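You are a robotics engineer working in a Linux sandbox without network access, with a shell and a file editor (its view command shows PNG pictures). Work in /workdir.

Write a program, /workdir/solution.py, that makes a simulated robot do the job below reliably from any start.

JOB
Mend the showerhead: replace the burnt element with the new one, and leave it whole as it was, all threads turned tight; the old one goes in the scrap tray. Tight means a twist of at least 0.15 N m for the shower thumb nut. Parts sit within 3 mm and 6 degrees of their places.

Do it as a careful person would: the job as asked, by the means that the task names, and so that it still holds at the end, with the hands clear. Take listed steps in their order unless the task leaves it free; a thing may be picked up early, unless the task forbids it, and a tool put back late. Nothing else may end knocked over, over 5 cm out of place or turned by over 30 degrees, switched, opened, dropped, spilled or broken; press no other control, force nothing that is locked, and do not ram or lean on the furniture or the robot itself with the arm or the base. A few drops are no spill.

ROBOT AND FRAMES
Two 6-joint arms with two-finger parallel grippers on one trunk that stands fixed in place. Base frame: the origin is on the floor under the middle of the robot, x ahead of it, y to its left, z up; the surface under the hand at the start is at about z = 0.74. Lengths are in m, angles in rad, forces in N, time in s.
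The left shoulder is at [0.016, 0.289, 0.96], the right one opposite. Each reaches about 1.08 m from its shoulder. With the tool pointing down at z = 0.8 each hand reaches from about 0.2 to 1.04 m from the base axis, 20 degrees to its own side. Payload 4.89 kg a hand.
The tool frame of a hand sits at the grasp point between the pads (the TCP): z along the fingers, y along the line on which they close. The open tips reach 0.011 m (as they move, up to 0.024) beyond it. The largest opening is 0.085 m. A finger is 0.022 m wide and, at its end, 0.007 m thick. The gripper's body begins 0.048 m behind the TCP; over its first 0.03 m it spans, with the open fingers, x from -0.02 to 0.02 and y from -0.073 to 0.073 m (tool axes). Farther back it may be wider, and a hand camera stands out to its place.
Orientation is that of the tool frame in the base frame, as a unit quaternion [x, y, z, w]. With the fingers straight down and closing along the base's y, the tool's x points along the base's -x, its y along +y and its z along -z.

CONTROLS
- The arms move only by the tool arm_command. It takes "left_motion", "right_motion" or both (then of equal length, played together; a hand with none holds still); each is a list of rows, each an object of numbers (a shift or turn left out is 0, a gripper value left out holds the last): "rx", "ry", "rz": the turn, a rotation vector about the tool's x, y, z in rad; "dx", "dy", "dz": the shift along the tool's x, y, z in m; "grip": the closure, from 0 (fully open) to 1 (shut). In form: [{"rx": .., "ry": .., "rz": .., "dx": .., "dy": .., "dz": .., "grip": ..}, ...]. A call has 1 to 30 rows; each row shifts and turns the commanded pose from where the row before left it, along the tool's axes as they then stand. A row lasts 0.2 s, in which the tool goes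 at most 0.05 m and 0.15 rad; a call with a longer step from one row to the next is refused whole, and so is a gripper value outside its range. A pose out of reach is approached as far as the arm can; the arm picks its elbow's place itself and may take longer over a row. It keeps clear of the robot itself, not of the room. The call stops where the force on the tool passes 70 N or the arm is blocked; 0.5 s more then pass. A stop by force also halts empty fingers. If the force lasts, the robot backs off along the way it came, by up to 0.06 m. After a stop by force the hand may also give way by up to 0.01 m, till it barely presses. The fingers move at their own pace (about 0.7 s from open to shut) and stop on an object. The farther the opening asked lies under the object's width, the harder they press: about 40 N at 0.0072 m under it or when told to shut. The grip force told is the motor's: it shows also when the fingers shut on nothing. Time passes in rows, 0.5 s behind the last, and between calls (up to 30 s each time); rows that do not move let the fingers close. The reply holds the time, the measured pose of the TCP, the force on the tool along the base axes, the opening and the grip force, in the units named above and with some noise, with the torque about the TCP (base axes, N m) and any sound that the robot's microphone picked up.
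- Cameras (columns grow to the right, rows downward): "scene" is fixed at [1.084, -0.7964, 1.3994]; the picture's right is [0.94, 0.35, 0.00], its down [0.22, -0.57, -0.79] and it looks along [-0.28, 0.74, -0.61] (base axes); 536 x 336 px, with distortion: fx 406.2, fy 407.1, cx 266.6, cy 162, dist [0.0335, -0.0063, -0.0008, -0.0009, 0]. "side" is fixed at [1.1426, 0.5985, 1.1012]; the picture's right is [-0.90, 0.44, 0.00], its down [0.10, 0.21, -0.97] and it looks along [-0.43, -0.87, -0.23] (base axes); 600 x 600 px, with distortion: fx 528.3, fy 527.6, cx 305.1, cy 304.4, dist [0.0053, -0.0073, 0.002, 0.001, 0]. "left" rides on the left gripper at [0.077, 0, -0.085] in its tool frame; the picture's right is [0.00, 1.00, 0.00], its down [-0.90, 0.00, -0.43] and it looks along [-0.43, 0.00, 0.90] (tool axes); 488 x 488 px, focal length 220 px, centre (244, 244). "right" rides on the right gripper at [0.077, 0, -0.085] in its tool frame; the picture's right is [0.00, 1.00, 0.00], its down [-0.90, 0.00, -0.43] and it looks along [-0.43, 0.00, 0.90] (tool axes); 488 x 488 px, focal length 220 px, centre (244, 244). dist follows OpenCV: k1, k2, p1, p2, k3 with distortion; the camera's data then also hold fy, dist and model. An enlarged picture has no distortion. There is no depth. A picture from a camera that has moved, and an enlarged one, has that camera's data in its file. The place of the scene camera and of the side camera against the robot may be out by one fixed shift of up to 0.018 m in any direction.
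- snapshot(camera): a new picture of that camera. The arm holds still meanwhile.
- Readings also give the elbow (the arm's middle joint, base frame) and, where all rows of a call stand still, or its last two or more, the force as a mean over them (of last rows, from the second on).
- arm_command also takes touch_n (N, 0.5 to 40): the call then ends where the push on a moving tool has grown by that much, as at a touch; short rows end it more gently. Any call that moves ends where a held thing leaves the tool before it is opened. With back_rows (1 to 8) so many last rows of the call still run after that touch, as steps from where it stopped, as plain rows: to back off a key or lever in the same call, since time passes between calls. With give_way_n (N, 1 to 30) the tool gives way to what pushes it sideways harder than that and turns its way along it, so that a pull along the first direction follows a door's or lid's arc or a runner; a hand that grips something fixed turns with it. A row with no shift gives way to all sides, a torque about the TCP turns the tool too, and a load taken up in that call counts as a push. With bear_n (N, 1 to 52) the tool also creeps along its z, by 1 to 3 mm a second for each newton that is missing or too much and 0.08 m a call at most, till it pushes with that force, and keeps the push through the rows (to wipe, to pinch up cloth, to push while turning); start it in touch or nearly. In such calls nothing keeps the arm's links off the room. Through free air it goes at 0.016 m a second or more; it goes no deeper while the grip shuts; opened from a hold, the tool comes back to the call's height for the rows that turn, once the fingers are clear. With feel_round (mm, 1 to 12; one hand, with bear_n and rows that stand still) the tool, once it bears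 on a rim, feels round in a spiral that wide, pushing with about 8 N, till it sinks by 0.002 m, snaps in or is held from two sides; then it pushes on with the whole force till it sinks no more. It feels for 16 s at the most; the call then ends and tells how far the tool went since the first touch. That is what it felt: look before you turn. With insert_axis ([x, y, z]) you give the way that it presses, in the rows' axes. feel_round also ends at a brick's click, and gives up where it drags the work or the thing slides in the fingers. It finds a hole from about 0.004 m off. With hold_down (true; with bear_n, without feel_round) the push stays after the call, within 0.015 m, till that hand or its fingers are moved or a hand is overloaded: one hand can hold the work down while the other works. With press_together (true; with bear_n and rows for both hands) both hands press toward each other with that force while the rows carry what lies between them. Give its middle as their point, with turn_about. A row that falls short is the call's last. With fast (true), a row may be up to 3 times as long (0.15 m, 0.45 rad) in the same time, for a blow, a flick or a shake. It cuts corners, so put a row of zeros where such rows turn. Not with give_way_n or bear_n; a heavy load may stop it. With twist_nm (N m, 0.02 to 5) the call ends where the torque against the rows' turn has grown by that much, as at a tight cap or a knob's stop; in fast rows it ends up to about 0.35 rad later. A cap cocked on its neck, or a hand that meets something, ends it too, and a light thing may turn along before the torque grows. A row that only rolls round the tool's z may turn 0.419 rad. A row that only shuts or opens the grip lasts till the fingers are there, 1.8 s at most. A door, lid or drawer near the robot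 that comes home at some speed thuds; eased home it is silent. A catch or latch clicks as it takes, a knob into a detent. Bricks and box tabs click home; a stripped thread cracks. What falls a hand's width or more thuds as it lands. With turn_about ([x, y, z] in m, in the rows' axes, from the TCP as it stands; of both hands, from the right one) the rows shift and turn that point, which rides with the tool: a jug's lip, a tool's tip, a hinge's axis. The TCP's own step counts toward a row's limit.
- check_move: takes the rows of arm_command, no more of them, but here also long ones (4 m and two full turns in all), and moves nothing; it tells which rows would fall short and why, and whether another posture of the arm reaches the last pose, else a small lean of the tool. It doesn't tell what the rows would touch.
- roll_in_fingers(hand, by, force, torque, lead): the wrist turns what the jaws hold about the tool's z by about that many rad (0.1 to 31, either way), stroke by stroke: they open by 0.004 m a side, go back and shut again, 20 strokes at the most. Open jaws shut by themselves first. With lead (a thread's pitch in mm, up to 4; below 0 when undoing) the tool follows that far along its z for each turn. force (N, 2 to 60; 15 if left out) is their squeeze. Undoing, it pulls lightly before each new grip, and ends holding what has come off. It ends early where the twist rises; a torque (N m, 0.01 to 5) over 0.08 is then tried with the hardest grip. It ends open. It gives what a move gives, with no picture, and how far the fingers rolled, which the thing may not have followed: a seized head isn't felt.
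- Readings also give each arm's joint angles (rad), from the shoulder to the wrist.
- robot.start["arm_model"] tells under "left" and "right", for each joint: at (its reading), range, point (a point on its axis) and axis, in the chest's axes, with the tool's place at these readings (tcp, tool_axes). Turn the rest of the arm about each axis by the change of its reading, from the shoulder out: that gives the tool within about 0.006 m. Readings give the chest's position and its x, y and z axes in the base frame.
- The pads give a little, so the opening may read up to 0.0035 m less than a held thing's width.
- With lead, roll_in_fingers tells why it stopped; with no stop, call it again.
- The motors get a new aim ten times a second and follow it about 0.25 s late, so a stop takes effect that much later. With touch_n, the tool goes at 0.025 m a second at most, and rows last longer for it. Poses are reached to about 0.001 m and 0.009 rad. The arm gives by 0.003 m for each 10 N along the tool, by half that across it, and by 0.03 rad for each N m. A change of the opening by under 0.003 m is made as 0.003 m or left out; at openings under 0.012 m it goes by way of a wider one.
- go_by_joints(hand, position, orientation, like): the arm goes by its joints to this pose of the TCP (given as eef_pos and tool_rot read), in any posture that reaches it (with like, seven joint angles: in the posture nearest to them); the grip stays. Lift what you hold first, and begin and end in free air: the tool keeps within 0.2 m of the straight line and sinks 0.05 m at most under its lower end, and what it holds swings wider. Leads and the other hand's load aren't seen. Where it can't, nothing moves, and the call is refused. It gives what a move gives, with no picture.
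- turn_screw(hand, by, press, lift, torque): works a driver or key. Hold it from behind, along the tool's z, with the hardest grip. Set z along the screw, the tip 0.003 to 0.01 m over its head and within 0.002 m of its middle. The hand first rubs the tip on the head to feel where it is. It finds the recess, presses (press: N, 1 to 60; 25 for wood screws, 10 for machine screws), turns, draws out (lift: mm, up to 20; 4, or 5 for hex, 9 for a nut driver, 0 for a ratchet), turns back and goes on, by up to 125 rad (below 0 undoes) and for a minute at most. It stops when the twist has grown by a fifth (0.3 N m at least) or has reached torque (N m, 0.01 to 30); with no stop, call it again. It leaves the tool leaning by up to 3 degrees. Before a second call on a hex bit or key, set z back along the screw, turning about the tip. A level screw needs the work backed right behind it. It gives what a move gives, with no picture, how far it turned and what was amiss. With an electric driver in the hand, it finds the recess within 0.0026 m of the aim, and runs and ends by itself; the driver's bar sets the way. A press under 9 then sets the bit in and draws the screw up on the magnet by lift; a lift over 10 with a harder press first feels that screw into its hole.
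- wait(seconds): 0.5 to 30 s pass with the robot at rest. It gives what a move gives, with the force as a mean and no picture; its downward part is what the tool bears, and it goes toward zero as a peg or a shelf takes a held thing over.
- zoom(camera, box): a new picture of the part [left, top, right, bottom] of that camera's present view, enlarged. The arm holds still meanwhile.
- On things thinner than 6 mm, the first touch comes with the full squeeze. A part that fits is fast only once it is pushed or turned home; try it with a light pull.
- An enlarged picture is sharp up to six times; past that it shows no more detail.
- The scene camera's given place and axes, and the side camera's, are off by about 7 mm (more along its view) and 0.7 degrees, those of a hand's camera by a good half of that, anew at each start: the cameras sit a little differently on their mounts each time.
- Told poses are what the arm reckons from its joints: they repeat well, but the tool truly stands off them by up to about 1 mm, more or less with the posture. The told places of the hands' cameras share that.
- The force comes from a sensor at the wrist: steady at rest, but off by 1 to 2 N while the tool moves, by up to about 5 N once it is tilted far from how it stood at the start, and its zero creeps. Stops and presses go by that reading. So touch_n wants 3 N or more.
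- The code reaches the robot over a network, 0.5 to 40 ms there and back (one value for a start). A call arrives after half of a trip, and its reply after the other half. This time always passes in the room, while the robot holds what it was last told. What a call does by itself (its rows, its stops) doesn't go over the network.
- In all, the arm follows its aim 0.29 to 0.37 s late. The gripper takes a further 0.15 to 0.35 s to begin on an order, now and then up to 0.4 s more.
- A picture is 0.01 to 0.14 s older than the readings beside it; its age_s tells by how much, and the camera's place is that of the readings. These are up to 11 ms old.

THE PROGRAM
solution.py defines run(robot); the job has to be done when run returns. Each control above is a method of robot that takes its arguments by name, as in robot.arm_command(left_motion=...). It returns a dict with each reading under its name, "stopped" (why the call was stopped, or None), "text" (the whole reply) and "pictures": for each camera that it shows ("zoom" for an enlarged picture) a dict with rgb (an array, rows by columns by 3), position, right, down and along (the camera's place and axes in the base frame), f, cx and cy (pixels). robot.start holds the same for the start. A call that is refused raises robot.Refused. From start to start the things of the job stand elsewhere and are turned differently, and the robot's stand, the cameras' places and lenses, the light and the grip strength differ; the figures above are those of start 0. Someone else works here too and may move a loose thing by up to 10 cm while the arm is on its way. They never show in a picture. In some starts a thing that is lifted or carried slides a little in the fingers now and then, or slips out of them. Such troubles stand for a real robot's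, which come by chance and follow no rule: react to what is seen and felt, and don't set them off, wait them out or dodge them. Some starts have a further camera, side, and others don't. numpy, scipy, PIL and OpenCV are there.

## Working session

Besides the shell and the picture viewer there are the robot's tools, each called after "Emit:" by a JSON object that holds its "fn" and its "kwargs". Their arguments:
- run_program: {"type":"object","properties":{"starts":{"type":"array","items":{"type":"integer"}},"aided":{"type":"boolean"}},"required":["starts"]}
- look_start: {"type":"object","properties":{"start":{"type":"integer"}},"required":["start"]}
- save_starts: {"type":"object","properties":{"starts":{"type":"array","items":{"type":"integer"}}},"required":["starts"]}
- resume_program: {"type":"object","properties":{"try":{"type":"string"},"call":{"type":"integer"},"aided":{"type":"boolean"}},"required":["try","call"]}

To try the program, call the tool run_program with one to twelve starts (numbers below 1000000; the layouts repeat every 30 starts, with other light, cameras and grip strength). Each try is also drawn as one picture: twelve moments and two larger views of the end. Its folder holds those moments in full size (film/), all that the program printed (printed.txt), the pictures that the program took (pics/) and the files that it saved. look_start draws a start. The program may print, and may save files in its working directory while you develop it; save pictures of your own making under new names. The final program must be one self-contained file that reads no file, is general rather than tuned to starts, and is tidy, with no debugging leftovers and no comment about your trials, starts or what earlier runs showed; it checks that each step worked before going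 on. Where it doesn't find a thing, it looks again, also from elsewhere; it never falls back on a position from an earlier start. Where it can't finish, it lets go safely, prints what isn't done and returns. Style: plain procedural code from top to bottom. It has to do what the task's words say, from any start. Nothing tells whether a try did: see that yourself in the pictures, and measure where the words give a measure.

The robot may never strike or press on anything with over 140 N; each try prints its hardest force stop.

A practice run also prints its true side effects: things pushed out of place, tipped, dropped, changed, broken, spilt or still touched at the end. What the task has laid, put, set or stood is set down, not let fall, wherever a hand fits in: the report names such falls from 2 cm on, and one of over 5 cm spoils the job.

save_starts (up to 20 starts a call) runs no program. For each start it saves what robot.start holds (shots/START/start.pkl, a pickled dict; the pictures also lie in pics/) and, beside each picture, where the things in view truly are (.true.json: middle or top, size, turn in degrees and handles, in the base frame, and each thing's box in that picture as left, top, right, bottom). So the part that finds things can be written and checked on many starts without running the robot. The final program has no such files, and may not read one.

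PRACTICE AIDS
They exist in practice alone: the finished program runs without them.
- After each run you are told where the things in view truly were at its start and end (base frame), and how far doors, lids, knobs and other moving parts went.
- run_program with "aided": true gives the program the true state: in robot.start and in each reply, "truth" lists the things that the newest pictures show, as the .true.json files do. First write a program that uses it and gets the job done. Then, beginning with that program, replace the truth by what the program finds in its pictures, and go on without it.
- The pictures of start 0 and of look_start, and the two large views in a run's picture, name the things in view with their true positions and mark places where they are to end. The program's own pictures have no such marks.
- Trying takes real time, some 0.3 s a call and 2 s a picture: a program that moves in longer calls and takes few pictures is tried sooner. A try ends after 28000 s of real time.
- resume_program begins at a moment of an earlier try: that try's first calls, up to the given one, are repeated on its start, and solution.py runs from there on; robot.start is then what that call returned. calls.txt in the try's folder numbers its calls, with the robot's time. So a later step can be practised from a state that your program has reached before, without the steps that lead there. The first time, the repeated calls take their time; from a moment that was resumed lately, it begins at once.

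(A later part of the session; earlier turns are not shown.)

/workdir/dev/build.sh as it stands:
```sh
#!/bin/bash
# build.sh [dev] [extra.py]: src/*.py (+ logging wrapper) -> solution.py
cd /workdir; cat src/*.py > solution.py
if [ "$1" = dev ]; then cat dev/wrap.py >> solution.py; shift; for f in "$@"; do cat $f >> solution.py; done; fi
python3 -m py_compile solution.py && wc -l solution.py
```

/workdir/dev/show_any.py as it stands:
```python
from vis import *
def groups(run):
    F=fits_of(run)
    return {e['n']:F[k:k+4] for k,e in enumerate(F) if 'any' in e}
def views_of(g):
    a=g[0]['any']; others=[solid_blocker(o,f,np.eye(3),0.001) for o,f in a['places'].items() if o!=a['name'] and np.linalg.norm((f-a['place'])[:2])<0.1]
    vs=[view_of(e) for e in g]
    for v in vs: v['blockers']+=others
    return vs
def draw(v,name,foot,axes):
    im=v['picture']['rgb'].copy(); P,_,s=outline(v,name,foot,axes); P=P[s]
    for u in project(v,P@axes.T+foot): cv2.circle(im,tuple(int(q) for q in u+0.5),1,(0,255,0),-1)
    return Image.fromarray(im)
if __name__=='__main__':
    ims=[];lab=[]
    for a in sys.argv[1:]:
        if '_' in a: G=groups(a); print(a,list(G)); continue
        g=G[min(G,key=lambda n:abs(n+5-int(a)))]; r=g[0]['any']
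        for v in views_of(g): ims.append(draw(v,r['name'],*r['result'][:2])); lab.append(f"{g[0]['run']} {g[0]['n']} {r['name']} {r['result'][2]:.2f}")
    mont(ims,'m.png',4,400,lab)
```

```bash
cd /workdir; cat src/f_hand.py src/g_steps.py
```

```text
# ---------------------------------------------------------------- handling a part

def opening_for(name):
    return SHAPES[name]['width'] + 0.018


def height_map(job, name):
    """How high the other things reach over the board."""
    heights = np.zeros(GRID.shape[:2], np.float32)
    for patch in patches(job['things'], 0.006):
        heights[patch] = 0.04
    for other, foot in job['places'].items():
        for radius, _, top in SHAPES[other]['solid'] if other != name else ():
            heights = np.maximum(heights, around(foot, radius) * np.float32(foot[2] + top - job['level']))
    return cv2.blur(cv2.dilate(heights, disc(0.004)), (5, 5))


def best_stance(job, hand, name, options):
    """Choose among (cost, place of the finger tips, yaw, lean) so that the arm has room and reaches."""
    back = np.arange(0, 0.3, 0.012)
    half_x = np.interp(back, (0.06, 0.072, 0.11, 0.16), (0.011, 0.02, 0.04, 0.05))
    half_y = np.interp(back, (0, 0.072, 0.11, 0.16), (opening_for(name) / 2 + 0.007, 0.073, 0.073, 0.04))
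    hull = np.concatenate([np.c_[x * half_x, y * half_y, -back] for x in (-1, 0, 1) for y in (-1, 1)]
                          + [np.c_[x * half_x, 0 * back, -back][back > 0.07] for x in (-1, 1)]
                          + [[(0.095, y, -0.1) for y in (-0.03, 0, 0.03)]])
    heights, near_edge = height_map(job, name), GRID[job['bare']][:, 0].min()

    def total(option):
        cost, tips, yaw, lean = option
        tool = tool_axes([0, 0, 0, yaw, lean])
        tcp = tips - tool[:, 2] * tip_reach(SHAPES[name]['width'])
        points = np.r_[tips + hull @ tool.T, arm_line(hand, tcp, tool)[0] - 0.07 * UP]
        things = sample(heights, (points[None, :, 1::-1] - GRID[0, 0, ::-1]) / CELL)[0]
        leaflet = np.clip(2 * (near_edge - 0.012 - points[:, 0]), 0, 0.26)      # it leans back from the board
        buried = np.maximum(job['level'] + np.maximum(things, leaflet) - points[:, 2], 0).sum()
        stretch = arm_line(hand, np.r_[tcp[:2], clear_height(job, lean)], tool)[1]
        roll = abs(yaw - middle_yaw(hand, upright(np.r_[tcp, yaw, lean])))
        strain = max(stretch - STRETCH, 0) + max(roll - SWING, 0)
        return cost + 20 * buried + 100 * strain + 0.05 * abs(yaw - SIDEWAYS)

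    return min(options, key=total)[2:]


def skew_of(axes):
    """The lean at which a part stands upright, from its axes in those of the tool."""
    return np.arctan2(axes[0, 2], -axes[2, 2])


def grip_point(name, foot, axes, tool):
    """Where the finger tips take a part: low on its side, or past its middle if it has fallen over."""
    shape, middle = SHAPES[name], middle_of(name, foot, axes)
    if abs(axes[2, 2]) < 0.5:
        return middle + 0.003 * axes[:, 2] * (shape is ELEMENT) + 0.006 * tool[:, 2]
    axis, low = axes[:, 2] * np.sign(axes[2, 2]), shape['tips'] - shape['height'] / 2
    if shape['tips'] < 0.003:                  # a flat part is taken as deep as its support allows
        axis, low = UP, max(shape['tips'] - depth_of(name, axes), -0.007)
    skew = tool[:, 0] @ axis
    aside = np.clip(0.02 * skew, -0.009, 0.009)
    return middle + aside * tool[:, 0] + (low + (0.011 - abs(aside)) * abs(skew)) * axis


def stance_for(job, hand, name, foot, axes):
    """The yaw and lean with which to take a part so that it can then be stood upright."""
    tilt, turns = np.arccos(np.clip(axes[2, 2], -1, 1)), np.arange(-24, 25) * np.pi / 12
    if np.sin(tilt) > 0.08:
        yaws = np.arctan2(axes[1, 2], axes[0, 2]) + turns[::12]
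    elif 'element' in name:                    # by the flats of its coil, with its plate in sight
        yaws = yaw_of(axes) + np.r_[turns[::12] - np.pi / 8, turns[::12] + np.pi / 8]
    else:
        yaws = turns
    options = []
    for yaw in yaws:
        for lean in {LEANS[0], -0.25, 0.0, 0.25, 0.45, 0.7, 0.85, *np.clip([-tilt, tilt], LEANS[0], 0.85).round(2)}:
            tool = tool_axes([0, 0, 0, yaw, lean])
            skew = skew_of(tool.T @ axes)
            cost = 2 * abs(skew - np.clip(skew, *LEANS)) + abs(skew) * (3 if name == 'rose' else 0.6) + 0.2 * (lean < 0)
            options.append((cost + 0.3 * (lean != 0 and tilt < 0.08), grip_point(name, foot, axes, tool), yaw, lean))
    return best_stance(job, hand, name, options)


def grasp(job, hand, name, foot, axes, home, stance=None):
    """Close the fingers on a part.  home is where to put it if things go wrong; None is on the spot."""
    yaw, lean = stance or stance_for(job, hand, name, foot, axes)
    tool = tool_axes([0, 0, 0, yaw, lean])
    tips = grip_point(name, foot, axes, tool)
    tcp = tips - tool[:, 2] * tip_reach(SHAPES[name]['width'])
    others = height_map(job, name)[around(tips, opening_for(name) / 2 + 0.015 + 0.15 * abs(lean))].max()
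    top = max(middle_of(name, foot, axes)[2] + depth_of(name, axes), job['level'] + others)
    over = top + tcp[2] - tips[2] + 0.002 + 0.03 * abs(lean)
    move(job, hand, opening_for(name))
    travel(job, hand, tcp, yaw, over + 0.005, lean)
    move(job, hand, shifted(job['aim'][hand], z=over - job['aim'][hand][2]))
    if lower(job, hand, tcp[2], step=0.005) > tcp[2] + 0.003:
        raise Trouble(f'the fingers met something on their way to the {name}')
    idle = dict(idle_push=push_of(job, hand), idle_twist=job['now'][hand + '_moment'][2])
    move(job, hand, 0.0)
    job['held'] = dict(idle, hand=hand, name=name, home=home,
                       foot=(foot - pose(job, hand)[0]) @ tool * [1, 0, 1], axes=tool.T @ axes)
    check_hold(job, hand)


def held_pose(job):
    """Foot and axes of the held part, by where it is thought to sit in the fingers."""
    held = job['held']
    tcp, tool = pose(job, held['hand'])
    return tcp + tool @ held['foot'], tool @ held['axes']


def measure_held(job):
    """See how the part sits in the fingers.  Gives how far that is from what was thought."""
    held = job['held']
    if held['name'] == 'washer':               # the grip squeezes it out of shape
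        return 0.0
    before, axes = held_pose(job)
    found = measure(job, held['hand'], held['name'], before, axes, 0.01, IN_HAND)
    if not found:
        raise Trouble(f"the {held['name']} is not seen in the fingers as it was taken")
    tcp, tool = pose(job, held['hand'])
    held['foot'], held['axes'] = (found[0] - tcp) @ tool, tool.T @ found[1]
    turn = wrapped(yaw_of(found[1]) - yaw_of(axes), np.pi) if 'element' in held['name'] else 0.0
    return max(np.linalg.norm(found[0] - before), 0.017 * abs(turn))


def release(job, hand):
    name, job['held'] = job['held']['name'], None
    move(job, hand, opening_for(name))
    rise(job, hand)


def set_down(job, spot):
    """Stand the held part on a spot, or let it tip over toward that if the tool cannot lean so far."""
    held = job['held']
    hand, name, skew = held['hand'], held['name'], skew_of(held['axes'])
    leans = np.clip(skew, *LEANS) * np.array([1.0, 0.85, 0.7]) if abs(skew) > 0.1 else [0.0]

    def tcp_for(yaw, lean):
        tool = tool_axes([0, 0, 0, yaw, lean])
        return spot + depth_of(name, tool @ held['axes']) * UP - tool @ middle_of(name, held['foot'], held['axes'])

    reach = tip_reach(SHAPES[name]['width'])
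    yaw, lean = best_stance(job, hand, name, [
        (abs(skew - lean), tcp_for(yaw, lean) + reach * tool_axes([0, 0, 0, yaw, lean])[:, 2], yaw, lean)
        for yaw in np.arange(-12, 13) * np.pi / 12 for lean in leans])
    tcp = tcp_for(yaw, lean)
    travel(job, hand, tcp, yaw, lean=lean)
    move(job, hand, shifted(job['aim'][hand], z=tcp[2] + 0.018 + 0.03 * abs(lean) - job['aim'][hand][2]))
    lower(job, hand, tcp[2] - 0.008)
    job['places'][name] = np.r_[middle_of(name, *held_pose(job))[:2], spot[2]]
    release(job, hand)


def look_past_held(job, hand, place):
    """Carry the part to where the camera is over a place and sees it beside the part."""
    travel(job, hand, place - [0.0, max(0.052 + SHAPES[job['held']['name']]['radius'], 0.077), 0.0])


def put_back(job):
    """After a trouble: set down what is held, open the fingers and lift both hands clear."""
    for _ in range(2):
        try:
            if job['held'] and job['held']['home'] is not None:
                home, job['held']['home'] = job['held']['home'], None
                set_down(job, home)
            if job['held']:
                move(job, job['held']['hand'], measured_aim(job, job['held']['hand']))
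                release(job, job['held']['hand'])
            for hand in BASES:
                if gap_of(job, hand) < 0.03:
                    move(job, hand, 0.045)
                rise(job, hand)
            return
        except Trouble as trouble:
            print('while letting go:', trouble)


# ---------------------------------------------------------------- the nut on its thread

def ease(job):
    """The aim at which the right hand stays where it is and presses no more."""
    aim = job['aim']['right']
    return np.r_[aim[:2], pose(job, 'right')[0][2], aim[3:]]


def grip_nut(job, foot_z, yaw):
    """Take hold of the nut, whose foot is at that height on the rod, with the wrist at that yaw."""
    foot = np.r_[job['places']['body'][:2], foot_z]
    if not job['held']:
        grasp(job, 'right', 'nut', foot, np.eye(3), None, (yaw, 0.0))
        return
    held, job['held'] = job['held'], None
    move(job, 'right', ease(job), 0.039, np.r_[ease(job)[:3], yaw, 0.0])
    job['aim']['right'] = ease(job)
    move(job, 'right', np.r_[ease(job)[:2], foot_z + held['foot'][2], yaw, 0.0], 0.0)
    job['held'] = held
    check_hold(job, 'right')


def turn_nut(job, angle, force, **manner):
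    """Bear on the gripped nut and turn it along its thread; a positive angle undoes it."""
    press(job, force)
    return move(job, 'right', shifted(job['aim']['right'], z=angle * LEAD, yaw=angle), **manner)


def on_thread(job):
    """Pull lightly at the gripped nut.  Tells whether the weight of the showerhead comes with it."""
    eased = ease(job)
    move(job, 'right', shifted(eased, z=0.0035), step=0.003)
    caught = job['held']['idle_push'] - push_of(job, 'right') > 2.7
    if caught:
        move(job, 'right', eased, step=0.002)
    return caught


def undo_nut(job):
    """Unscrew the nut, stroke by stroke, until it comes free; near the thread's end the push is light."""
    yaw, rise_by = middle_yaw('right', job['places']['body']) - SWING, 2 * SWING * LEAD
    for count in range(10):
        last = (count + 1) * rise_by > THREAD
        grip_nut(job, seat_of(job, 'nut')[2] + min(count * rise_by, THREAD), yaw)
        turn_nut(job, 2 * SWING, PUSH / 2 if last else PUSH, roll=0.4 if count else 0.2)
        if last and not on_thread(job):
            return
    raise Trouble('the nut does not come off')


def start_nut(job):
    """Give the nut, which rests on the rod's tip, its first turn.  Tells whether the thread has taken it."""
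    home, job['held']['home'] = job['held']['home'], None
    turn_nut(job, -2 * SWING, PUSH / 2, roll=0.2, twist_nm=0.1)
    if not on_thread(job):
        job['held']['home'] = home
    return job['held']['home'] is None


def tighten_nut(job):
    """Run the nut down to its seat, then tighten it while pressing so that the body stays put."""
    find_body(job)
    seat, yaw = seat_of(job, 'nut')[2], middle_yaw('right', job['places']['body']) + SWING
    for count in range(1, 9):
        grip_nut(job, seat + max(THREAD - count * 2 * SWING * LEAD, 0.0), yaw)
        if turn_nut(job, -2 * SWING, PUSH, roll=0.1, twist_nm=0.08):
            break
    else:
        raise Trouble('the nut does not run down the thread')
    if job['aim']['right'][3] < yaw - 2 * SWING + 1.1:
        grip_nut(job, seat, yaw)
    for _ in range(27):
        turn_nut(job, -0.04, PUSH, roll=0.021)
        if held_pose(job)[0][2] < seat - 0.01:
            raise Trouble('the fingers slide down the nut')
        if job['now']['right_moment'][2] - job['held']['idle_twist'] > TIGHT:
            press(job, 0)
            release(job, 'right')
            return
    raise Trouble('the nut does not get tight')


# ---------------------------------------------------------------- the steps

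def draw_near(job):
    """Lift the showerhead a little toward the robot, by its nut, if it stands too far away to be worked on."""
    foot = find_body(job)[0]
    too_far = span_from('right', foot) - REACH
    if too_far > 0:
        way = np.r_[BASES['right'] - foot[:2], 0] / span_from('right', foot) * (too_far + 0.012)
        grasp(job, 'right', 'nut', seat_of(job, 'nut'), np.eye(3), None)
        gripping = job['aim']['right']
        move(job, 'right', shifted(gripping, z=0.008), shifted(gripping, *way[:2], z=0.008), step=0.005)
        lower(job, 'right', gripping[2] - 0.002, step=0.002)
        release(job, 'right')
        job['places']['body'] = foot + way
        if span_from('right', find_body(job)[0]) > REACH:
            raise Trouble('the showerhead is out of reach')


def feel_nut(job):
    """The height of the nut's top, felt with the shut fingers."""
    top = seat_of(job, 'nut')[2] + SHAPES['nut']['height'] + tip_reach(0.0)
    move(job, 'right', 0.0)
    travel(job, 'right', job['places']['body'], z=top + 0.02)
    touch = lower(job, 'right', top - 0.015, step=0.002)
    if touch < top - 0.012:
        raise Trouble('the fingers did not meet the nut')
    move(job, 'right', shifted(job['aim']['right'], z=0.012), 0.085)
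    return touch - tip_reach(0.0)


def calibrate(job):
    """Measure the board's level by touch, then the right camera's place by the rose's holes."""
    draw_near(job)
    job['level'] = feel_nut(job) - SHAPES['nut']['seat'] - SHAPES['nut']['height']
    foot = np.r_[job['places']['body'][:2], job['level'] + SHAPES['rose']['seat']]
    axes, sightings = np.eye(3), []
    for shift, yaw, height in ((0, -2.4, 0.155), (0, 0.8, 0.155), (0.08, SIDEWAYS, 0.21), (0, SIDEWAYS, 0.155)):
        travel(job, 'right', foot - [shift / 4, shift, 0], yaw, job['level'] + height)
        view = look_at(job, 'right', foot + HOLES[0, 2] * UP, 0.062)
        _, turn, share, pairs = fit_rose(view, foot, axes, 0.02, LOOSELY)
        if share < 0.45:
            raise Trouble("the rose's holes are not seen")
        axes = spin(yaw_of(turn))
        sightings.append((view['picture'], *pairs))
    fix, foot, miss = camera_fix(sightings, foot, axes)
    if miss > 1.2:
        raise Trouble('the views of the rose do not agree')
    job['fix']['right'], job['calibrated'] = fix, True
    job['places']['body'] = np.r_[foot[:2], job['level']]


def lift(job):
    """Raise the part just taken; from now on its old place tells nothing."""
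    hand, name = job['held']['hand'], job['held']['name']
    job['places'].pop(name, None)
    job['fitted'] = [other for other in job['fitted'] if other != name]
    rise(job, hand, step=0.015)


def stand_on_board(job, name):
    """Find a loose part and see to it that it stands upright on the board, in reach.  Gives its foot and axes."""
    for _ in range(5):
        foot, axes = find_loose(job, name)
        if axes[2, 2] > 0.997 and abs(foot[2] - job['level']) < 0.003 and in_reach(name, foot):
            if stance_for(job, 'right', name, foot, axes)[1] == 0:
                return foot, axes
        take_stock(job, name)
        grasp(job, 'right', name, foot, axes, free_spot(job, name))
        lift(job)
        set_down(job, job['held']['home'])
    raise Trouble(f'the {name} does not come to stand on the board')


def take_off(job, name):
    """Take the topmost part off the rod and stand it on the board."""
    take_stock(job, name)
    spot = free_spot(job, name)
    found = find_on_rod(job, name)
    if found:
        if name == 'nut':
            undo_nut(job)
            job['held']['home'] = spot
        else:
            grasp(job, 'right', name, *found, spot)
        lift(job)
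        set_down(job, spot)
    elif name == 'nut' and name in job['fitted']:
        raise Trouble('the nut is not seen on its seat')
    stand_on_board(job, name)


def bring_over_rod(job, name):
    """Line the held part up with the rod, and the element's holes with the pins.  Gives the pins' yaw."""
    look_past_held(job, 'right', job['places']['body'])
    measure_held(job)
    body = measure_body(job, job['places']['body'], 0.012)
    if not body:
        raise Trouble('the showerhead is not where it was')
    rod = body[0]
    if 'rose' in job['fitted']:                # the rose has some play on the rod
        rod = rod_tip(look_at(job, 'right', rod + 0.105 * UP, 0.01), rod)
    if rod is None:
        raise Trouble("the rod's tip is not seen")
    yaw = middle_yaw('right', rod) + SWING if name == 'nut' else SIDEWAYS
    for _ in range(3):
        if name == 'new element':
            turn = yaw_of(body[1]) - yaw_of(held_pose(job)[1])
            yaw = SIDEWAYS + wrapped(job['aim']['right'][3] + turn - SIDEWAYS, np.pi)
        travel(job, 'right', rod - tool_axes([0, 0, 0, yaw, 0]) @ job['held']['foot'], yaw)
        if measure_held(job) < 0.0008:
            break
    if held_pose(job)[1][2, 2] < np.cos(SHAPES[name]['play']):
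        raise Trouble(f'the {name} has tilted in the fingers')
    return yaw_of(body[1])


def lower_onto_rod(job, name):
    """Let the held part down to its seat, the nut to its thread; where it catches, try a little aside."""
    shape, centre, below = SHAPES[name], job['aim']['right'], job['held']['foot'][2]
    seat = seat_of(job, name)[2] + THREAD * (name == 'nut')
    landing = seat + max(below, tip_reach(shape['width'])) + shape.get('drop', 0.004)
    for x, y in ring(0.0014, 0.0, 6)[[0, 3, 1, 4, 2, 5, 0], :2]:
        if lower(job, 'right', seat + below - 0.004) < landing and (name != 'nut' or start_nut(job)):
            return
        raised = shifted(job['aim']['right'], z=0.006)
        move(job, 'right', raised, np.r_[centre[:2] + [x, y], raised[2], centre[3:]], step=0.01)
    raise Trouble(f'the {name} does not go onto the rod')


def put_on(job, name):
    """Take a part from the board and fit it on the rod."""
    from_rod = np.linalg.norm((job['places'].get(name, job['places']['body']) - job['places']['body'])[:2])
    if name in COVERS and from_rod < 0.06 and find_on_rod(job, name):     # it has dropped onto its seat
        return
    take_stock(job, name)
    foot, axes = stand_on_board(job, name)
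    grasp(job, 'right', name, foot, axes, foot)
    lift(job)
    pins = bring_over_rod(job, name)
    lower_onto_rod(job, name)
    release(job, 'right')
    found = name == 'nut' or find_on_rod(job, name)
    if not found:
        raise Trouble(f'the {name} is not seen on its seat')
    if name == 'new element' and abs(wrapped(yaw_of(found[1]) - pins, np.pi)) > 0.15:
        take_off(job, name)
        raise Trouble(f'the {name} sat beside its pins')


def tray_is_filled(job):
    return any(read_tray(survey(job, lookout), job['level'])[1] for lookout in LOOKOUTS[::-2])


def scrap(job):
    """Lay the burnt element in the tray, with the left hand if that is too far for the right one."""
    name = 'burnt element'
    if name not in job['places'] and tray_is_filled(job):
        return
    take_stock(job, name)
    foot, axes = stand_on_board(job, name)
    hand = 'right' if span_from('right', job['tray']) < REACH else 'left'
    grasp(job, hand, name, foot, axes, foot)
    lift(job)
    look_past_held(job, hand, job['tray'])
    tray = read_tray(look_round(job, hand), job['level'])[0]
    if tray is None or span_from(hand, tray) > REACH + 0.01:
        raise Trouble('the scrap tray is not where it was')
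    below = job['held']['foot'][2]
    z = lower(job, hand, tray[2] + TRAY_RIM + 0.004 + below, step=0.005) + 0.005     # it crosses the rim low
    move(job, hand, shifted(job['aim'][hand], z=0.005), np.r_[tray[:2], z, SIDEWAYS, 0.0], step=0.02)
    lower(job, hand, tray[2] + TRAY_FLOOR + below - 0.008)
    release(job, hand)
    if not tray_is_filled(job):
        raise Trouble(f'the {name} is not seen in the tray')


def check_whole(job):
    if not find_on_rod(job, 'nut') or abs(feel_nut(job) - seat_of(job, 'nut')[2] - SHAPES['nut']['height']) > 0.0015:
        raise Trouble('the nut does not stand as high as it did')


def begin(robot):
    job = dict(robot=robot, now=dict(robot.start), level=BOARD_LEVEL, calibrated=False, held=None, tray=None,
               places={}, fitted=['burnt element'] + COVERS, aim={}, cameras={}, fix={},
               surveys={}, before={}, palettes={})
    for hand in BASES:
        tcp, tool = pose(job, hand)
        view = make_view(robot.start['pictures'][hand], np.zeros(6))
        job['cameras'][hand] = dict(view, eye=(view['eye'] - tcp) @ tool, axes=tool.T @ view['axes'])
        job['aim'][hand], job['fix'][hand] = measured_aim(job, hand), np.zeros(6)
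    return job


def attempt(job, step, *arguments):
    """Try a step a few times.  Tells whether it was done."""
    job['before'] = dict(job['surveys'])
    for _ in range(8):
        try:
            step(job, *arguments)
            return True
        except Trouble as trouble:
            print('trouble:', trouble)
            put_back(job)
    return False


def run(robot):
    job = begin(robot)
    steps = [('measure the showerhead', calibrate), ('find the scrap tray', find_tray),
             ('find the new element', find_loose, 'new element')]
    steps += [(f'take off the {name}', take_off, name) for name in job['fitted'][::-1]]
    steps += [(f'fit the {name}', put_on, name) for name in ['new element'] + COVERS]
    steps += [('tighten the nut', tighten_nut), ('check that it is whole', check_whole),
              ('scrap the burnt element', scrap)]
    while steps and attempt(job, *steps[0][1:]):
        print('done:', steps.pop(0)[0])
    for hand in BASES:
        attempt(job, rest, hand)
    if steps:
        print('not done:', '; '.join(step[0] for step in steps))
```

```bash
cd /workdir; dev/build.sh dev; cat dev/wrap.py; cp -r src /tmp/src_v029
```

```text
1524 solution.py


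# ================= development logging (not part of the final program)
import pickle as _pickle, time as _time, io as _io
from PIL import Image as _Image
np.set_printoptions(precision=1, suppress=True, linewidth=200)
_LOG, _FITS, _TRUE, _J = [], [], {}, {}
_NAMES = {'body': 'showerhead body', 'new element': 'new element', 'burnt element': 'burnt element', 'chamber': 'heating chamber',
          'spreader': 'water spreader', 'rose': 'spray rose', 'washer': 'red sealing washer', 'nut': 'shower thumb nut'}
def _say(*a):
    _LOG.append('%6.1f ' % _J['job']['now']['time_s'] + ' '.join(str(x) for x in a))
_call, _run, _begin, _print = call, run, begin, print
def print(*a):
    _say('##', *a)
    if not str(a[0]).startswith('done'): _print('[%.0f]' % _J['job']['now']['time_s'], *a)
def begin(robot):
    _J['job'] = _begin(robot); return _J['job']
def call(job, control, **a):
    job['now'].pop('truth', None)
    r = _call(job, control, **a); _J['n'] = _J.get('n', 0) + 1
    if control in ('zoom', 'snapshot'):
        _TRUE.clear()
        for t in r.get('truth') or []: _TRUE[t['name']] = t
        pic = r['pictures']['zoom' if control == 'zoom' else a['camera']]
        _FITS.append(dict(n=_J['n'], control=control, pic={k: v for k, v in picture_view(job, a['camera'], pic)['picture'].items() if k != 'rgb'}, truth=dict(_TRUE), hand=a['camera'],
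                          fix=job['fix'][a['camera']], pose=pose(job, a['camera']), gap=gap_of(job, a['camera']), level=job['level'], fits=[]))
    else:
        h = a.get('hand') or ('left' if 'left_motion' in a else 'right')
        extra = [l for l in r['text'].split('\n') if l and not l.startswith(('left_', 'right_', 'chest', 'time_s', 'right joints', 'left joints'))]
        m = measured_aim(job, h)
        _say('c%d' % _J['n'], control[:3], len(a.get(h + '_motion', [])), *[k for k in a if k in ('touch_n', 'twist_nm')], h[0], m[:3] * 1e3, np.degrees(m[3:]), 'F', np.array(r[h + '_contact_force']),
             'Mz', r[h + '_moment'][2], 'gap', r[h + '_finger_gap'], 'f', r[h + '_finger_force'], *[e[:170] for e in extra])
    return r
def _fit(f):
    def g(view, name, foot, axes, span, slack, *a):
        t0 = _time.process_time(); r = f(view, name, foot, axes, span, slack, *a)
        t = _TRUE.get(_NAMES.get(name)); e = ''
        if t and name != 'body': e = 'err %s yaw %.0f tilt %s' % ((r[0] - np.r_[t['centre'][:2], t['foot_top_z'][0]]) * 1e3, t['yaw'], t.get('tilt'))
        _FITS[-1]['fits'].append(dict(name=name, guess=(foot, axes), span=span, slack=slack, result=r[:3]))
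        _say('c%d   fit' % _J['n'], name, 'q %.2f' % r[2], r[0] * 1e3, 'moved', (r[0] - foot) * 1e3, 'yaw %.1f tilt %.1f' % (np.degrees(yaw_of(r[1])), np.degrees(np.arccos(min(1, r[1][2, 2])))), e, 't %.1f' % (_time.process_time() - t0))
        return r
    return g
_fit_rose = fit_rose
fit_outline, _fr = _fit(fit_outline), _fit(lambda view, name, *a: _fit_rose(view, *a))
fit_rose = lambda view, *a: _fr(view, 'rose', *a)
_fit_anyhow = fit_anyhow
def fit_anyhow(views, name, place, span, colours):
    t0 = _time.process_time(); r = _fit_anyhow(views, name, place, span, colours); t = _TRUE.get(_NAMES.get(name))
    _FITS[-4]['any'] = dict(name=name, place=place, span=span, result=r, places=dict(_J['job']['places']))
    _say('c%d   anyhow' % _J['n'], name, 'q %.2f' % r[2], 'mid', middle_of(name, *r[:2]) * 1e3, 'tilt %.0f' % np.degrees(np.arccos(min(1, r[1][2, 2]))),
         t and 'err %s tilt %s' % ((middle_of(name, *r[:2]) - t['centre']) * 1e3, t['tilt']), 't %.0f' % (_time.process_time() - t0))
    return r
_candidates = candidates
def candidates(job, name, lookout):
    r = _candidates(job, name, lookout); _say('   candidates', name, *['%s%s' % (p[:2] * 1e3, '*' * int(n)) for p, n in r]); return r
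_camera_fix = camera_fix
def camera_fix(*a):
    r = _camera_fix(*a); _say('   fix', r[0] * 1e3, r[1] * 1e3, 'rms %.2f' % r[2], 'level %.4f' % _J['job']['level']); return r
def run(robot):
    try:
        _run(robot)
    finally:
        open('log.txt', 'w').write('\n'.join(_LOG) + '\n'); _pickle.dump(_FITS, open('fits.pkl', 'wb'))
        _print('end at', _J['job']['now']['time_s'], 'calls', _J.get('n'))
```

Emit:
{"fn": "run_program", "kwargs": {"starts": [190,191,192,193,194,195,196,197,198,199,200,201], "aided": true}}

```text
start 190: the program ran to its end; ended at 733 s after 462 calls; force stops 0; side effects: none; picture: runs/029_start190/film.png
truly, at the start (base frame, m): showerhead body middle [0.855, -0.443, 0.802], turned 84.0 degrees; new element middle [0.73, -0.453, 0.764], turned 116.0 degrees; spray rose middle [0.851, -0.48, 0.814], turned 84.0 degrees; red sealing washer middle [0.851, -0.48, 0.848], turned 84.0 degrees; shower thumb nut middle [0.851, -0.48, 0.859], turned 84.0 degrees; shower scrap top [0.735, 0.04, 0.752], turned 90.0 degrees; showerhead leaflet middle [0.553, -0.25, 0.873], turned 90.0 degrees
truly, at the end (base frame, m): showerhead body middle [0.857, -0.445, 0.802], turned 83.0 degrees; new element middle [0.853, -0.482, 0.794], turned 83.0 degrees; spray rose middle [0.853, -0.481, 0.814], turned 83.0 degrees; red sealing washer middle [0.853, -0.481, 0.848], turned 80.0 degrees; shower thumb nut middle [0.852, -0.481, 0.859], turned -140.0 degrees; burnt element middle [0.735, 0.041, 0.768], turned 68.0 degrees; shower scrap top [0.735, 0.04, 0.752], turned 90.0 degrees; showerhead leaflet middle [0.553, -0.25, 0.873], turned 90.0 degrees
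end at 732.6 calls 462

start 191: the program ran to its end; ended at 724 s after 473 calls; force stops 0; side effects: none; picture: runs/029_start191/film.png
truly, at the start (base frame, m): showerhead body middle [0.832, -0.113, 0.802], turned 95.0 degrees; new element middle [0.786, -0.303, 0.764], turned -17.0 degrees; spray rose middle [0.835, -0.149, 0.814], turned 95.0 degrees; shower thumb nut middle [0.835, -0.149, 0.859], turned 95.0 degrees; shower scrap top [0.688, 0.125, 0.752], turned 91.0 degrees; showerhead leaflet middle [0.503, -0.15, 0.873], turned 90.0 degrees; scrap tray middle [0.688, 0.125, 0.759], turned 91.0 degrees; repair board middle [0.78, -0.163, 0.744], turned 91.0 degrees
truly, at the end (base frame, m): showerhead body middle [0.837, -0.115, 0.802], turned 93.0 degrees; new element middle [0.84, -0.152, 0.794], turned -87.0 degrees; spray rose middle [0.839, -0.152, 0.814], turned 93.0 degrees; shower thumb nut middle [0.839, -0.152, 0.859], turned -131.0 degrees; burnt element middle [0.687, 0.125, 0.768], turned 112.0 degrees; shower scrap top [0.688, 0.125, 0.752], turned 91.0 degrees; showerhead leaflet middle [0.503, -0.15, 0.873], turned 90.0 degrees
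end at 724.4 calls 473

start 192: the program ran to its end; ended at 773 s after 514 calls; force stops 0; side effects: none; picture: runs/029_start192/film.png
truly, at the start (base frame, m): showerhead body middle [0.884, -0.11, 0.802], turned 125.0 degrees; new element middle [0.83, -0.349, 0.764], turned -57.0 degrees; spray rose middle [0.906, -0.14, 0.814], turned 125.0 degrees; red sealing washer middle [0.906, -0.14, 0.848], turned 125.0 degrees; shower thumb nut middle [0.906, -0.14, 0.859], turned 125.0 degrees; shower scrap top [0.74, 0.111, 0.752], turned 90.0 degrees; showerhead leaflet middle [0.55, -0.219, 0.873], turned 91.0 degrees; scrap tray middle [0.74, 0.111, 0.759], turned 90.0 degrees; repair board middle [0.825, -0.179, 0.744], turned 90.0 degrees
truly, at the end (base frame, m): showerhead body middle [0.861, -0.118, 0.802], turned 124.0 degrees; new element middle [0.881, -0.148, 0.794], turned -56.0 degrees; spray rose middle [0.881, -0.148, 0.814], turned 120.0 degrees; red sealing washer middle [0.882, -0.148, 0.848], turned 119.0 degrees; shower thumb nut middle [0.881, -0.148, 0.859], turned -97.0 degrees; burnt element middle [0.739, 0.111, 0.768], turned 112.0 degrees; shower scrap top [0.74, 0.111, 0.752], turned 90.0 degrees; showerhead leaflet middle [0.55, -0.219, 0.873], turned 91.0 degrees
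[378] trouble: the chamber is not between the fingers
end at 772.6 calls 514

start 193: the program ran to its end; ended at 763 s after 497 calls; force stops 0; side effects: none; picture: runs/029_start193/film.png
truly, at the start (base frame, m): showerhead body middle [0.862, -0.187, 0.802], turned 79.0 degrees; new element middle [0.705, -0.278, 0.764], turned 43.0 degrees; spray rose middle [0.855, -0.223, 0.814], turned 79.0 degrees; red sealing washer middle [0.855, -0.223, 0.848], turned 79.0 degrees; shower thumb nut middle [0.855, -0.223, 0.859], turned 79.0 degrees; shower scrap top [0.747, 0.099, 0.752], turned 91.0 degrees; showerhead leaflet middle [0.548, -0.208, 0.873], turned 91.0 degrees; scrap tray middle [0.747, 0.099, 0.759], turned 91.0 degrees
truly, at the end (base frame, m): showerhead body middle [0.864, -0.188, 0.802], turned 78.0 degrees; new element middle [0.856, -0.224, 0.794], turned 77.0 degrees; spray rose middle [0.856, -0.224, 0.814], turned 78.0 degrees; red sealing washer middle [0.856, -0.224, 0.848], turned 66.0 degrees; shower thumb nut middle [0.857, -0.224, 0.859], turned -142.0 degrees; burnt element middle [0.747, 0.1, 0.768], turned 68.0 degrees; shower scrap top [0.747, 0.099, 0.752], turned 91.0 degrees; showerhead leaflet middle [0.548, -0.208, 0.873], turned 91.0 degrees
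[522] trouble: the nut is not between the fingers
end at 762.5 calls 497

start 194: the program ran to its end; ended at 719 s after 475 calls; force stops 0; side effects: none; picture: runs/029_start194/film.png
truly, at the start (base frame, m): showerhead body middle [0.851, -0.133, 0.802], turned 41.0 degrees; new element middle [0.708, -0.232, 0.764], turned -59.0 degrees; spray rose middle [0.823, -0.157, 0.814], turned 41.0 degrees; red sealing washer middle [0.823, -0.157, 0.848], turned 41.0 degrees; shower thumb nut middle [0.823, -0.157, 0.859], turned 41.0 degrees; shower scrap top [0.696, 0.126, 0.752], turned 91.0 degrees; scrap tray middle [0.696, 0.126, 0.759], turned 91.0 degrees; showerhead leaflet middle [0.503, -0.15, 0.873], turned 90.0 degrees; red t-shirt middle [0.824, 0.408, 0.772], its own corners (two of the hem, then the upper outer ends) [[0.842, 0.416, 0.761], [0.821, 0.422, 0.741], [0.805, 0.347, 0.741], [0.799, 0.512, 0.747]], the middle of its top edge [0.761, 0.411, 0.741], 19% lying open; repair board middle [0.787, -0.162, 0.744], turned 91.0 degrees
truly, at the end (base frame, m): showerhead body middle [0.852, -0.133, 0.802], turned 40.0 degrees; new element middle [0.824, -0.157, 0.794], turned -140.0 degrees; spray rose middle [0.823, -0.157, 0.814], turned 40.0 degrees; red sealing washer middle [0.823, -0.156, 0.848], turned 39.0 degrees; shower thumb nut middle [0.823, -0.157, 0.859], turned 179.0 degrees; burnt element middle [0.697, 0.127, 0.768], turned 68.0 degrees; shower scrap top [0.697, 0.126, 0.752], turned 91.0 degrees; showerhead leaflet middle [0.503, -0.15, 0.873], turned 90.0 degrees
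end at 719.0 calls 475

start 195: the program ran to its end; ended at 718 s after 470 calls; force stops 0; side effects: none; picture: runs/029_start195/film.png
truly, at the start (base frame, m): showerhead body middle [0.826, -0.236, 0.802], turned 97.0 degrees; new element middle [0.686, -0.395, 0.764], turned 79.0 degrees; spray rose middle [0.83, -0.273, 0.814], turned 97.0 degrees; red sealing washer middle [0.83, -0.273, 0.848], turned 97.0 degrees; shower thumb nut middle [0.83, -0.273, 0.859], turned 97.0 degrees; shower scrap top [0.691, 0.089, 0.752], turned 90.0 degrees; showerhead leaflet middle [0.503, -0.2, 0.873], turned 90.0 degrees; scrap tray middle [0.691, 0.089, 0.759], turned 90.0 degrees; repair board middle [0.777, -0.201, 0.744], turned 90.0 degrees
truly, at the end (base frame, m): showerhead body middle [0.826, -0.237, 0.802], turned 97.0 degrees; new element middle [0.83, -0.273, 0.794], turned 97.0 degrees; spray rose middle [0.83, -0.274, 0.814], turned 97.0 degrees; red sealing washer middle [0.83, -0.273, 0.848], turned 101.0 degrees; shower thumb nut middle [0.83, -0.273, 0.859], turned -122.0 degrees; burnt element middle [0.69, 0.091, 0.768], turned 112.0 degrees; shower scrap top [0.691, 0.089, 0.752], turned 90.0 degrees; showerhead leaflet middle [0.503, -0.2, 0.873], turned 90.0 degrees
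end at 717.8 calls 470

start 196: the program ran to its end; ended at 785 s after 513 calls; force stops 0; side effects: none; picture: runs/029_start196/film.png
truly, at the start (base frame, m): showerhead body middle [0.882, -0.198, 0.802], turned 38.0 degrees; new element middle [0.707, -0.355, 0.764], turned -111.0 degrees; spray rose middle [0.853, -0.221, 0.814], turned 38.0 degrees; red sealing washer middle [0.853, -0.221, 0.848], turned 38.0 degrees; shower thumb nut middle [0.853, -0.221, 0.859], turned 38.0 degrees; shower scrap top [0.735, 0.09, 0.752], turned 90.0 degrees; showerhead leaflet middle [0.553, -0.2, 0.873], turned 90.0 degrees; scrap tray middle [0.735, 0.09, 0.759], turned 90.0 degrees; repair board middle [0.82, -0.2, 0.744], turned 90.0 degrees
truly, at the end (base frame, m): showerhead body middle [0.882, -0.198, 0.802], turned 37.0 degrees; new element middle [0.852, -0.22, 0.794], turned -141.0 degrees; spray rose middle [0.852, -0.22, 0.814], turned 36.0 degrees; red sealing washer middle [0.852, -0.219, 0.848], turned 38.0 degrees; shower thumb nut middle [0.852, -0.22, 0.859], turned 177.0 degrees; burnt element middle [0.735, 0.091, 0.768], turned 68.0 degrees; shower scrap top [0.735, 0.09, 0.752], turned 90.0 degrees; showerhead leaflet middle [0.553, -0.2, 0.873], turned 90.0 degrees
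end at 784.6 calls 513

start 197: the program ran to its end; ended at 847 s after 545 calls; force stops 0; side effects: none; picture: runs/029_start197/film.png
truly, at the start (base frame, m): showerhead body middle [0.837, -0.239, 0.802], turned 35.0 degrees; new element middle [0.761, -0.404, 0.764], turned -89.0 degrees; spray rose middle [0.806, -0.26, 0.814], turned 35.0 degrees; red sealing washer middle [0.806, -0.26, 0.848], turned 35.0 degrees; shower thumb nut middle [0.806, -0.26, 0.859], turned 35.0 degrees; shower scrap top [0.687, 0.097, 0.752], turned 90.0 degrees; showerhead leaflet middle [0.503, -0.2, 0.873], turned 90.0 degrees; scrap tray middle [0.687, 0.097, 0.759], turned 90.0 degrees
truly, at the end (base frame, m): showerhead body middle [0.838, -0.24, 0.802], turned 35.0 degrees; new element middle [0.807, -0.262, 0.794], turned -146.0 degrees; spray rose middle [0.807, -0.261, 0.814], turned 34.0 degrees; red sealing washer middle [0.807, -0.261, 0.848], turned 31.0 degrees; shower thumb nut middle [0.807, -0.262, 0.859], turned 175.0 degrees; burnt element middle [0.687, 0.098, 0.768], turned 68.0 degrees; shower scrap top [0.688, 0.097, 0.752], turned 90.0 degrees; showerhead leaflet middle [0.503, -0.2, 0.873], turned 90.0 degrees
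[384] trouble: the new element does not go onto the rod
[569] trouble: the washer is not between the fingers
end at 846.9 calls 545

start 198: the program ran to its end; ended at 756 s after 498 calls; force stops 0; side effects: none; picture: runs/029_start198/film.png
truly, at the start (base frame, m): showerhead body middle [0.8, -0.145, 0.802], turned 126.0 degrees; new element middle [0.721, -0.31, 0.764], turned 90.0 degrees; spray rose middle [0.822, -0.175, 0.814], turned 126.0 degrees; red sealing washer middle [0.822, -0.175, 0.848], turned 126.0 degrees; shower thumb nut middle [0.822, -0.175, 0.859], turned 126.0 degrees; shower scrap top [0.694, 0.18, 0.752], turned 90.0 degrees; showerhead leaflet middle [0.504, -0.148, 0.873], turned 88.0 degrees; scrap tray middle [0.694, 0.18, 0.759], turned 90.0 degrees
truly, at the end (base frame, m): showerhead body middle [0.801, -0.147, 0.802], turned 124.0 degrees; new element middle [0.821, -0.177, 0.794], turned 125.0 degrees; spray rose middle [0.82, -0.178, 0.814], turned 124.0 degrees; red sealing washer middle [0.821, -0.177, 0.848], turned 120.0 degrees; shower thumb nut middle [0.821, -0.177, 0.859], turned -95.0 degrees; burnt element middle [0.693, 0.181, 0.768], turned 113.0 degrees; shower scrap top [0.694, 0.18, 0.752], turned 90.0 degrees; showerhead leaflet middle [0.504, -0.148, 0.873], turned 88.0 degrees
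[408] trouble: the spreader is not between the fingers
end at 755.5 calls 498

start 199: the program ran to its end; ended at 789 s after 502 calls; force stops 0; side effects: none; picture: runs/029_start199/film.png
truly, at the start (base frame, m): showerhead body middle [0.754, -0.12, 0.802], turned 68.0 degrees; new element middle [0.667, -0.271, 0.764], turned 71.0 degrees; spray rose middle [0.741, -0.154, 0.814], turned 68.0 degrees; red sealing washer middle [0.741, -0.154, 0.848], turned 68.0 degrees; shower thumb nut middle [0.741, -0.154, 0.859], turned 68.0 degrees; shower scrap top [0.692, 0.215, 0.752], turned 91.0 degrees; showerhead leaflet middle [0.503, -0.05, 0.873], turned 90.0 degrees; scrap tray middle [0.692, 0.215, 0.759], turned 91.0 degrees
truly, at the end (base frame, m): showerhead body middle [0.755, -0.12, 0.802], turned 68.0 degrees; new element middle [0.741, -0.154, 0.794], turned 66.0 degrees; spray rose middle [0.742, -0.154, 0.814], turned 67.0 degrees; red sealing washer middle [0.741, -0.154, 0.848], turned 67.0 degrees; shower thumb nut middle [0.741, -0.154, 0.859], turned -153.0 degrees; burnt element middle [0.689, 0.221, 0.768], turned 68.0 degrees; shower scrap top [0.692, 0.215, 0.752], turned 91.0 degrees
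end at 788.5 calls 502

start 200: the program ran to its end; ended at 684 s after 465 calls; force stops 0; side effects: none; picture: runs/029_start200/film.png
truly, at the start (base frame, m): showerhead body middle [0.775, -0.241, 0.802], turned 130.0 degrees; new element middle [0.813, -0.4, 0.764], turned 110.0 degrees; spray rose middle [0.799, -0.269, 0.814], turned 130.0 degrees; red sealing washer middle [0.799, -0.269, 0.848], turned 130.0 degrees; shower thumb nut middle [0.799, -0.269, 0.859], turned 130.0 degrees; shower scrap top [0.735, 0.09, 0.752], turned 90.0 degrees; showerhead leaflet middle [0.546, -0.197, 0.873], turned 90.0 degrees; scrap tray middle [0.735, 0.09, 0.759], turned 90.0 degrees; repair board middle [0.82, -0.2, 0.744], turned 90.0 degrees
truly, at the end (base frame, m): showerhead body middle [0.779, -0.241, 0.802], turned 130.0 degrees; new element middle [0.803, -0.269, 0.794], turned 130.0 degrees; spray rose middle [0.803, -0.269, 0.814], turned 130.0 degrees; red sealing washer middle [0.802, -0.269, 0.848], turned 132.0 degrees; shower thumb nut middle [0.803, -0.269, 0.859], turned -89.0 degrees; burnt element middle [0.736, 0.09, 0.768], turned 112.0 degrees; shower scrap top [0.735, 0.09, 0.752], turned 90.0 degrees; showerhead leaflet middle [0.546, -0.197, 0.873], turned 90.0 degrees
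end at 683.9 calls 465

start 201: the program ran to its end; ended at 753 s after 507 calls; force stops 0; side effects: none; picture: runs/029_start201/film.png
truly, at the start (base frame, m): showerhead body middle [0.859, -0.175, 0.802], turned 58.0 degrees; new element middle [0.825, -0.357, 0.764], turned -73.0 degrees; spray rose middle [0.839, -0.207, 0.814], turned 58.0 degrees; red sealing washer middle [0.839, -0.207, 0.848], turned 58.0 degrees; shower thumb nut middle [0.839, -0.207, 0.859], turned 58.0 degrees; shower scrap top [0.739, 0.115, 0.752], turned 90.0 degrees; showerhead leaflet middle [0.548, -0.175, 0.873], turned 90.0 degrees; scrap tray middle [0.739, 0.115, 0.759], turned 90.0 degrees
truly, at the end (base frame, m): showerhead body middle [0.861, -0.176, 0.802], turned 57.0 degrees; new element middle [0.841, -0.207, 0.794], turned -121.0 degrees; spray rose middle [0.841, -0.207, 0.814], turned 58.0 degrees; red sealing washer middle [0.84, -0.207, 0.848], turned 69.0 degrees; shower thumb nut middle [0.841, -0.207, 0.859], turned -161.0 degrees; burnt element middle [0.738, 0.116, 0.768], turned 67.0 degrees; shower scrap top [0.739, 0.116, 0.752], turned 90.0 degrees; showerhead leaflet middle [0.548, -0.175, 0.873], turned 90.0 degrees
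end at 753.3 calls 507
```

```bash
cd /workdir; ps aux | grep t_bench | head -3; cat /tmp/bench_e.txt | tail -170; cat dev/t_bench.py
```

```text
agent    10663  0.0  0.0   4320  2652 ?        S    15:22   0:00 grep t_bench
good 71 of there 75 mean t 25.19979277574138
lowest good
   026_123:611   burnt + q0.16 L0.99/0.97 tilt 82/90 err 2 t49
   028_153:830   new e - q0.16 L0.74/0.92 tilt 88/91 err 2 t54
   026_123:684   burnt + q0.17 L0.59/1.00 tilt 131/129 err 2 t49
   026_123:764   burnt + q0.18 L0.60/1.00 tilt 130/129 err 2 t50
   026_123:736   burnt + q0.18 L0.61/1.00 tilt 131/129 err 3 t52
   028_153:444   new e + q0.19 L0.86/0.90 tilt 88/91 err 3 t44
   028_153:324   new e + q0.19 L0.85/0.93 tilt 87/91 err 2 t45
   026_125:683   burnt + q0.21 L1.00/0.98 tilt 90/90 err 1 t48
   026_125:758   burnt + q0.24 L1.00/1.00 tilt 91/90 err 1 t50
   02161:78      nut + q0.24 L0.98/0.92 tilt 5/180 err 2 t11
missed
   02163:95      nut + q0.18 L0.95/0.92 tilt 60/90 err 8 t11
   028_161:253   burnt + q0.25 L1.00/0.87 tilt 93/90 err 6 t47
   028_161:323   burnt + q0.29 L1.00/0.85 tilt 95/90 err 6 t46
   028_153:564   new e + q0.18 L0.86/0.92 tilt 87/91 err 4 t45
   028_153:746   new e + q0.19 L0.83/0.96 tilt 87/91 err 3 t43
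   028_153:866   new e + q0.20 L0.84/0.95 tilt 86/91 err 4 t43
   028_153:986   new e + q0.18 L0.83/0.95 tilt 87/91 err 3 t42
highest false
   026_131:534   rose - q0.22 L1.00/1.00 tilt 34/14 err 13 t8
   026_129:242   sprea - q0.20 L0.38/0.90 tilt 83/51 err 131 t8
   026_139:356   chamb - q0.18 L0.61/0.69 tilt 96/90 err 105 t10
   022_2:506     new e - q0.18 L1.00/0.74 tilt 81/42 err 211 t38
   022_2:611     new e - q0.17 L1.00/0.74 tilt 87/43 err 212 t39
   026_139:384   chamb - q0.17 L0.59/0.74 tilt 94/90 err 105 t10
   026_131:406   rose - q0.17 L1.00/1.00 tilt 78/14 err 22 t7
   026_131:470   rose - q0.16 L0.99/1.00 tilt 65/15 err 23 t7
   022_2:375     new e - q0.16 L0.99/0.06 tilt 94/42 err 591 t36
   022_2:585     new e - q0.16 L0.98/0.03 tilt 94/43 err 591 t38

real	28m47.612s
user	47m6.771s
sys	1m41.577s
from show_any import *
import show_any, vis
from multiprocessing import Pool
B=pickle.load(open('/tmp/bench.pkl','rb'))
rng=np.random.default_rng(0)
def pick(name,there,k):
    L=[b for b in B if b['name']==name and b['there']==there]
    return [L[i] for i in sorted(rng.permutation(len(L))[:k])]
C=[]
for n in ('nut','washer','rose','spreader','chamber','burnt element','new element'): C+=pick(n,True,10 if n=='washer' else 99)
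for n in ('washer','rose','spreader','chamber','burnt element','new element'): C+=pick(n,False,8 if n=='burnt element' else 6)
C+=[b for b in B if b["id"] in ("028_150:530","028_150:607","028_150:506","028_153:300","028_153:636","022_2:611") and all(b is not c for c in C)]
C=[b for b in C if b['id'] not in ('026_123:853','026_123:905','026_123:933','026_125:897','026_125:937','026_125:1075','026_125:1115')]
def views(b):
    others=[solid_blocker(o,f,np.eye(3),0.001) for o,f in b['places'].items() if o!=b['name'] and np.linalg.norm((f-b['place'])[:2])<0.1]
    vs=[view_of(e) for e in b['E']]
    for v in vs: v['blockers']+=others
    return vs
def work(b):
    V=views(b); name=b['name']; t0=time.process_time(); ref=palette(view_of(b['ref'][0]),name,*b['ref'][1])
    f=fit_anyhow(V,name,b['place'],b['span'],ref); col=np.concatenate([palette(v,name,*f[:2]) for v in V])
    like=alike(col,ref).mean(),alike(ref,col).mean()
    err=(middle_of(name,*f[:2])-b['t']['centre'])*1e3 if b['t'] else np.ones(3)*999
    return dict(id=b['id'],name=name,there=b['there'],fit=f,like=like,err=err,tilt=tiltof(f[1]),true=b['t'] and b['t']['tilt'],t=time.process_time()-t0)
def line(r): return f"{r['id']:13} {r['name'][:5]} {'+' if r['there'] else '-'} q{r['fit'][2]:.2f} L{r['like'][0]:.2f}/{r['like'][1]:.2f} tilt {r['tilt']:.0f}/{r['true']} err {np.linalg.norm(r['err']):.0f} t{r['t']:.0f}"
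if __name__=='__main__':
    tag=sys.argv[1]; vis.__dict__['COMBINE']=eval('lambda e,c: '+sys.argv[2]) if len(sys.argv)>2 and sys.argv[2] else None
    if len(sys.argv)>3: C=[b for b in C if any(a in b['name']+b['id'] for a in sys.argv[3:])]
    R=Pool(2).map(work,C,1); pickle.dump(R,open(f'/tmp/res_{tag}.pkl','wb'))
    good=[r for r in R if np.linalg.norm(r['err'])<3]
    print('good',len(good),'of there',sum(r['there'] for r in R),'mean t',np.mean([r['t'] for r in R]))
    print('lowest good'); [print('  ',line(r)) for r in sorted(good,key=lambda r:r['fit'][2])[:10]]
    print('missed'); [print('  ',line(r)) for r in R if r['there'] and np.linalg.norm(r['err'])>=3]
    print('highest false'); [print('  ',line(r)) for r in sorted([r for r in R if not r['there'] and np.linalg.norm(r['err'])>=3],key=lambda r:-r['fit'][2])[:10]]
```

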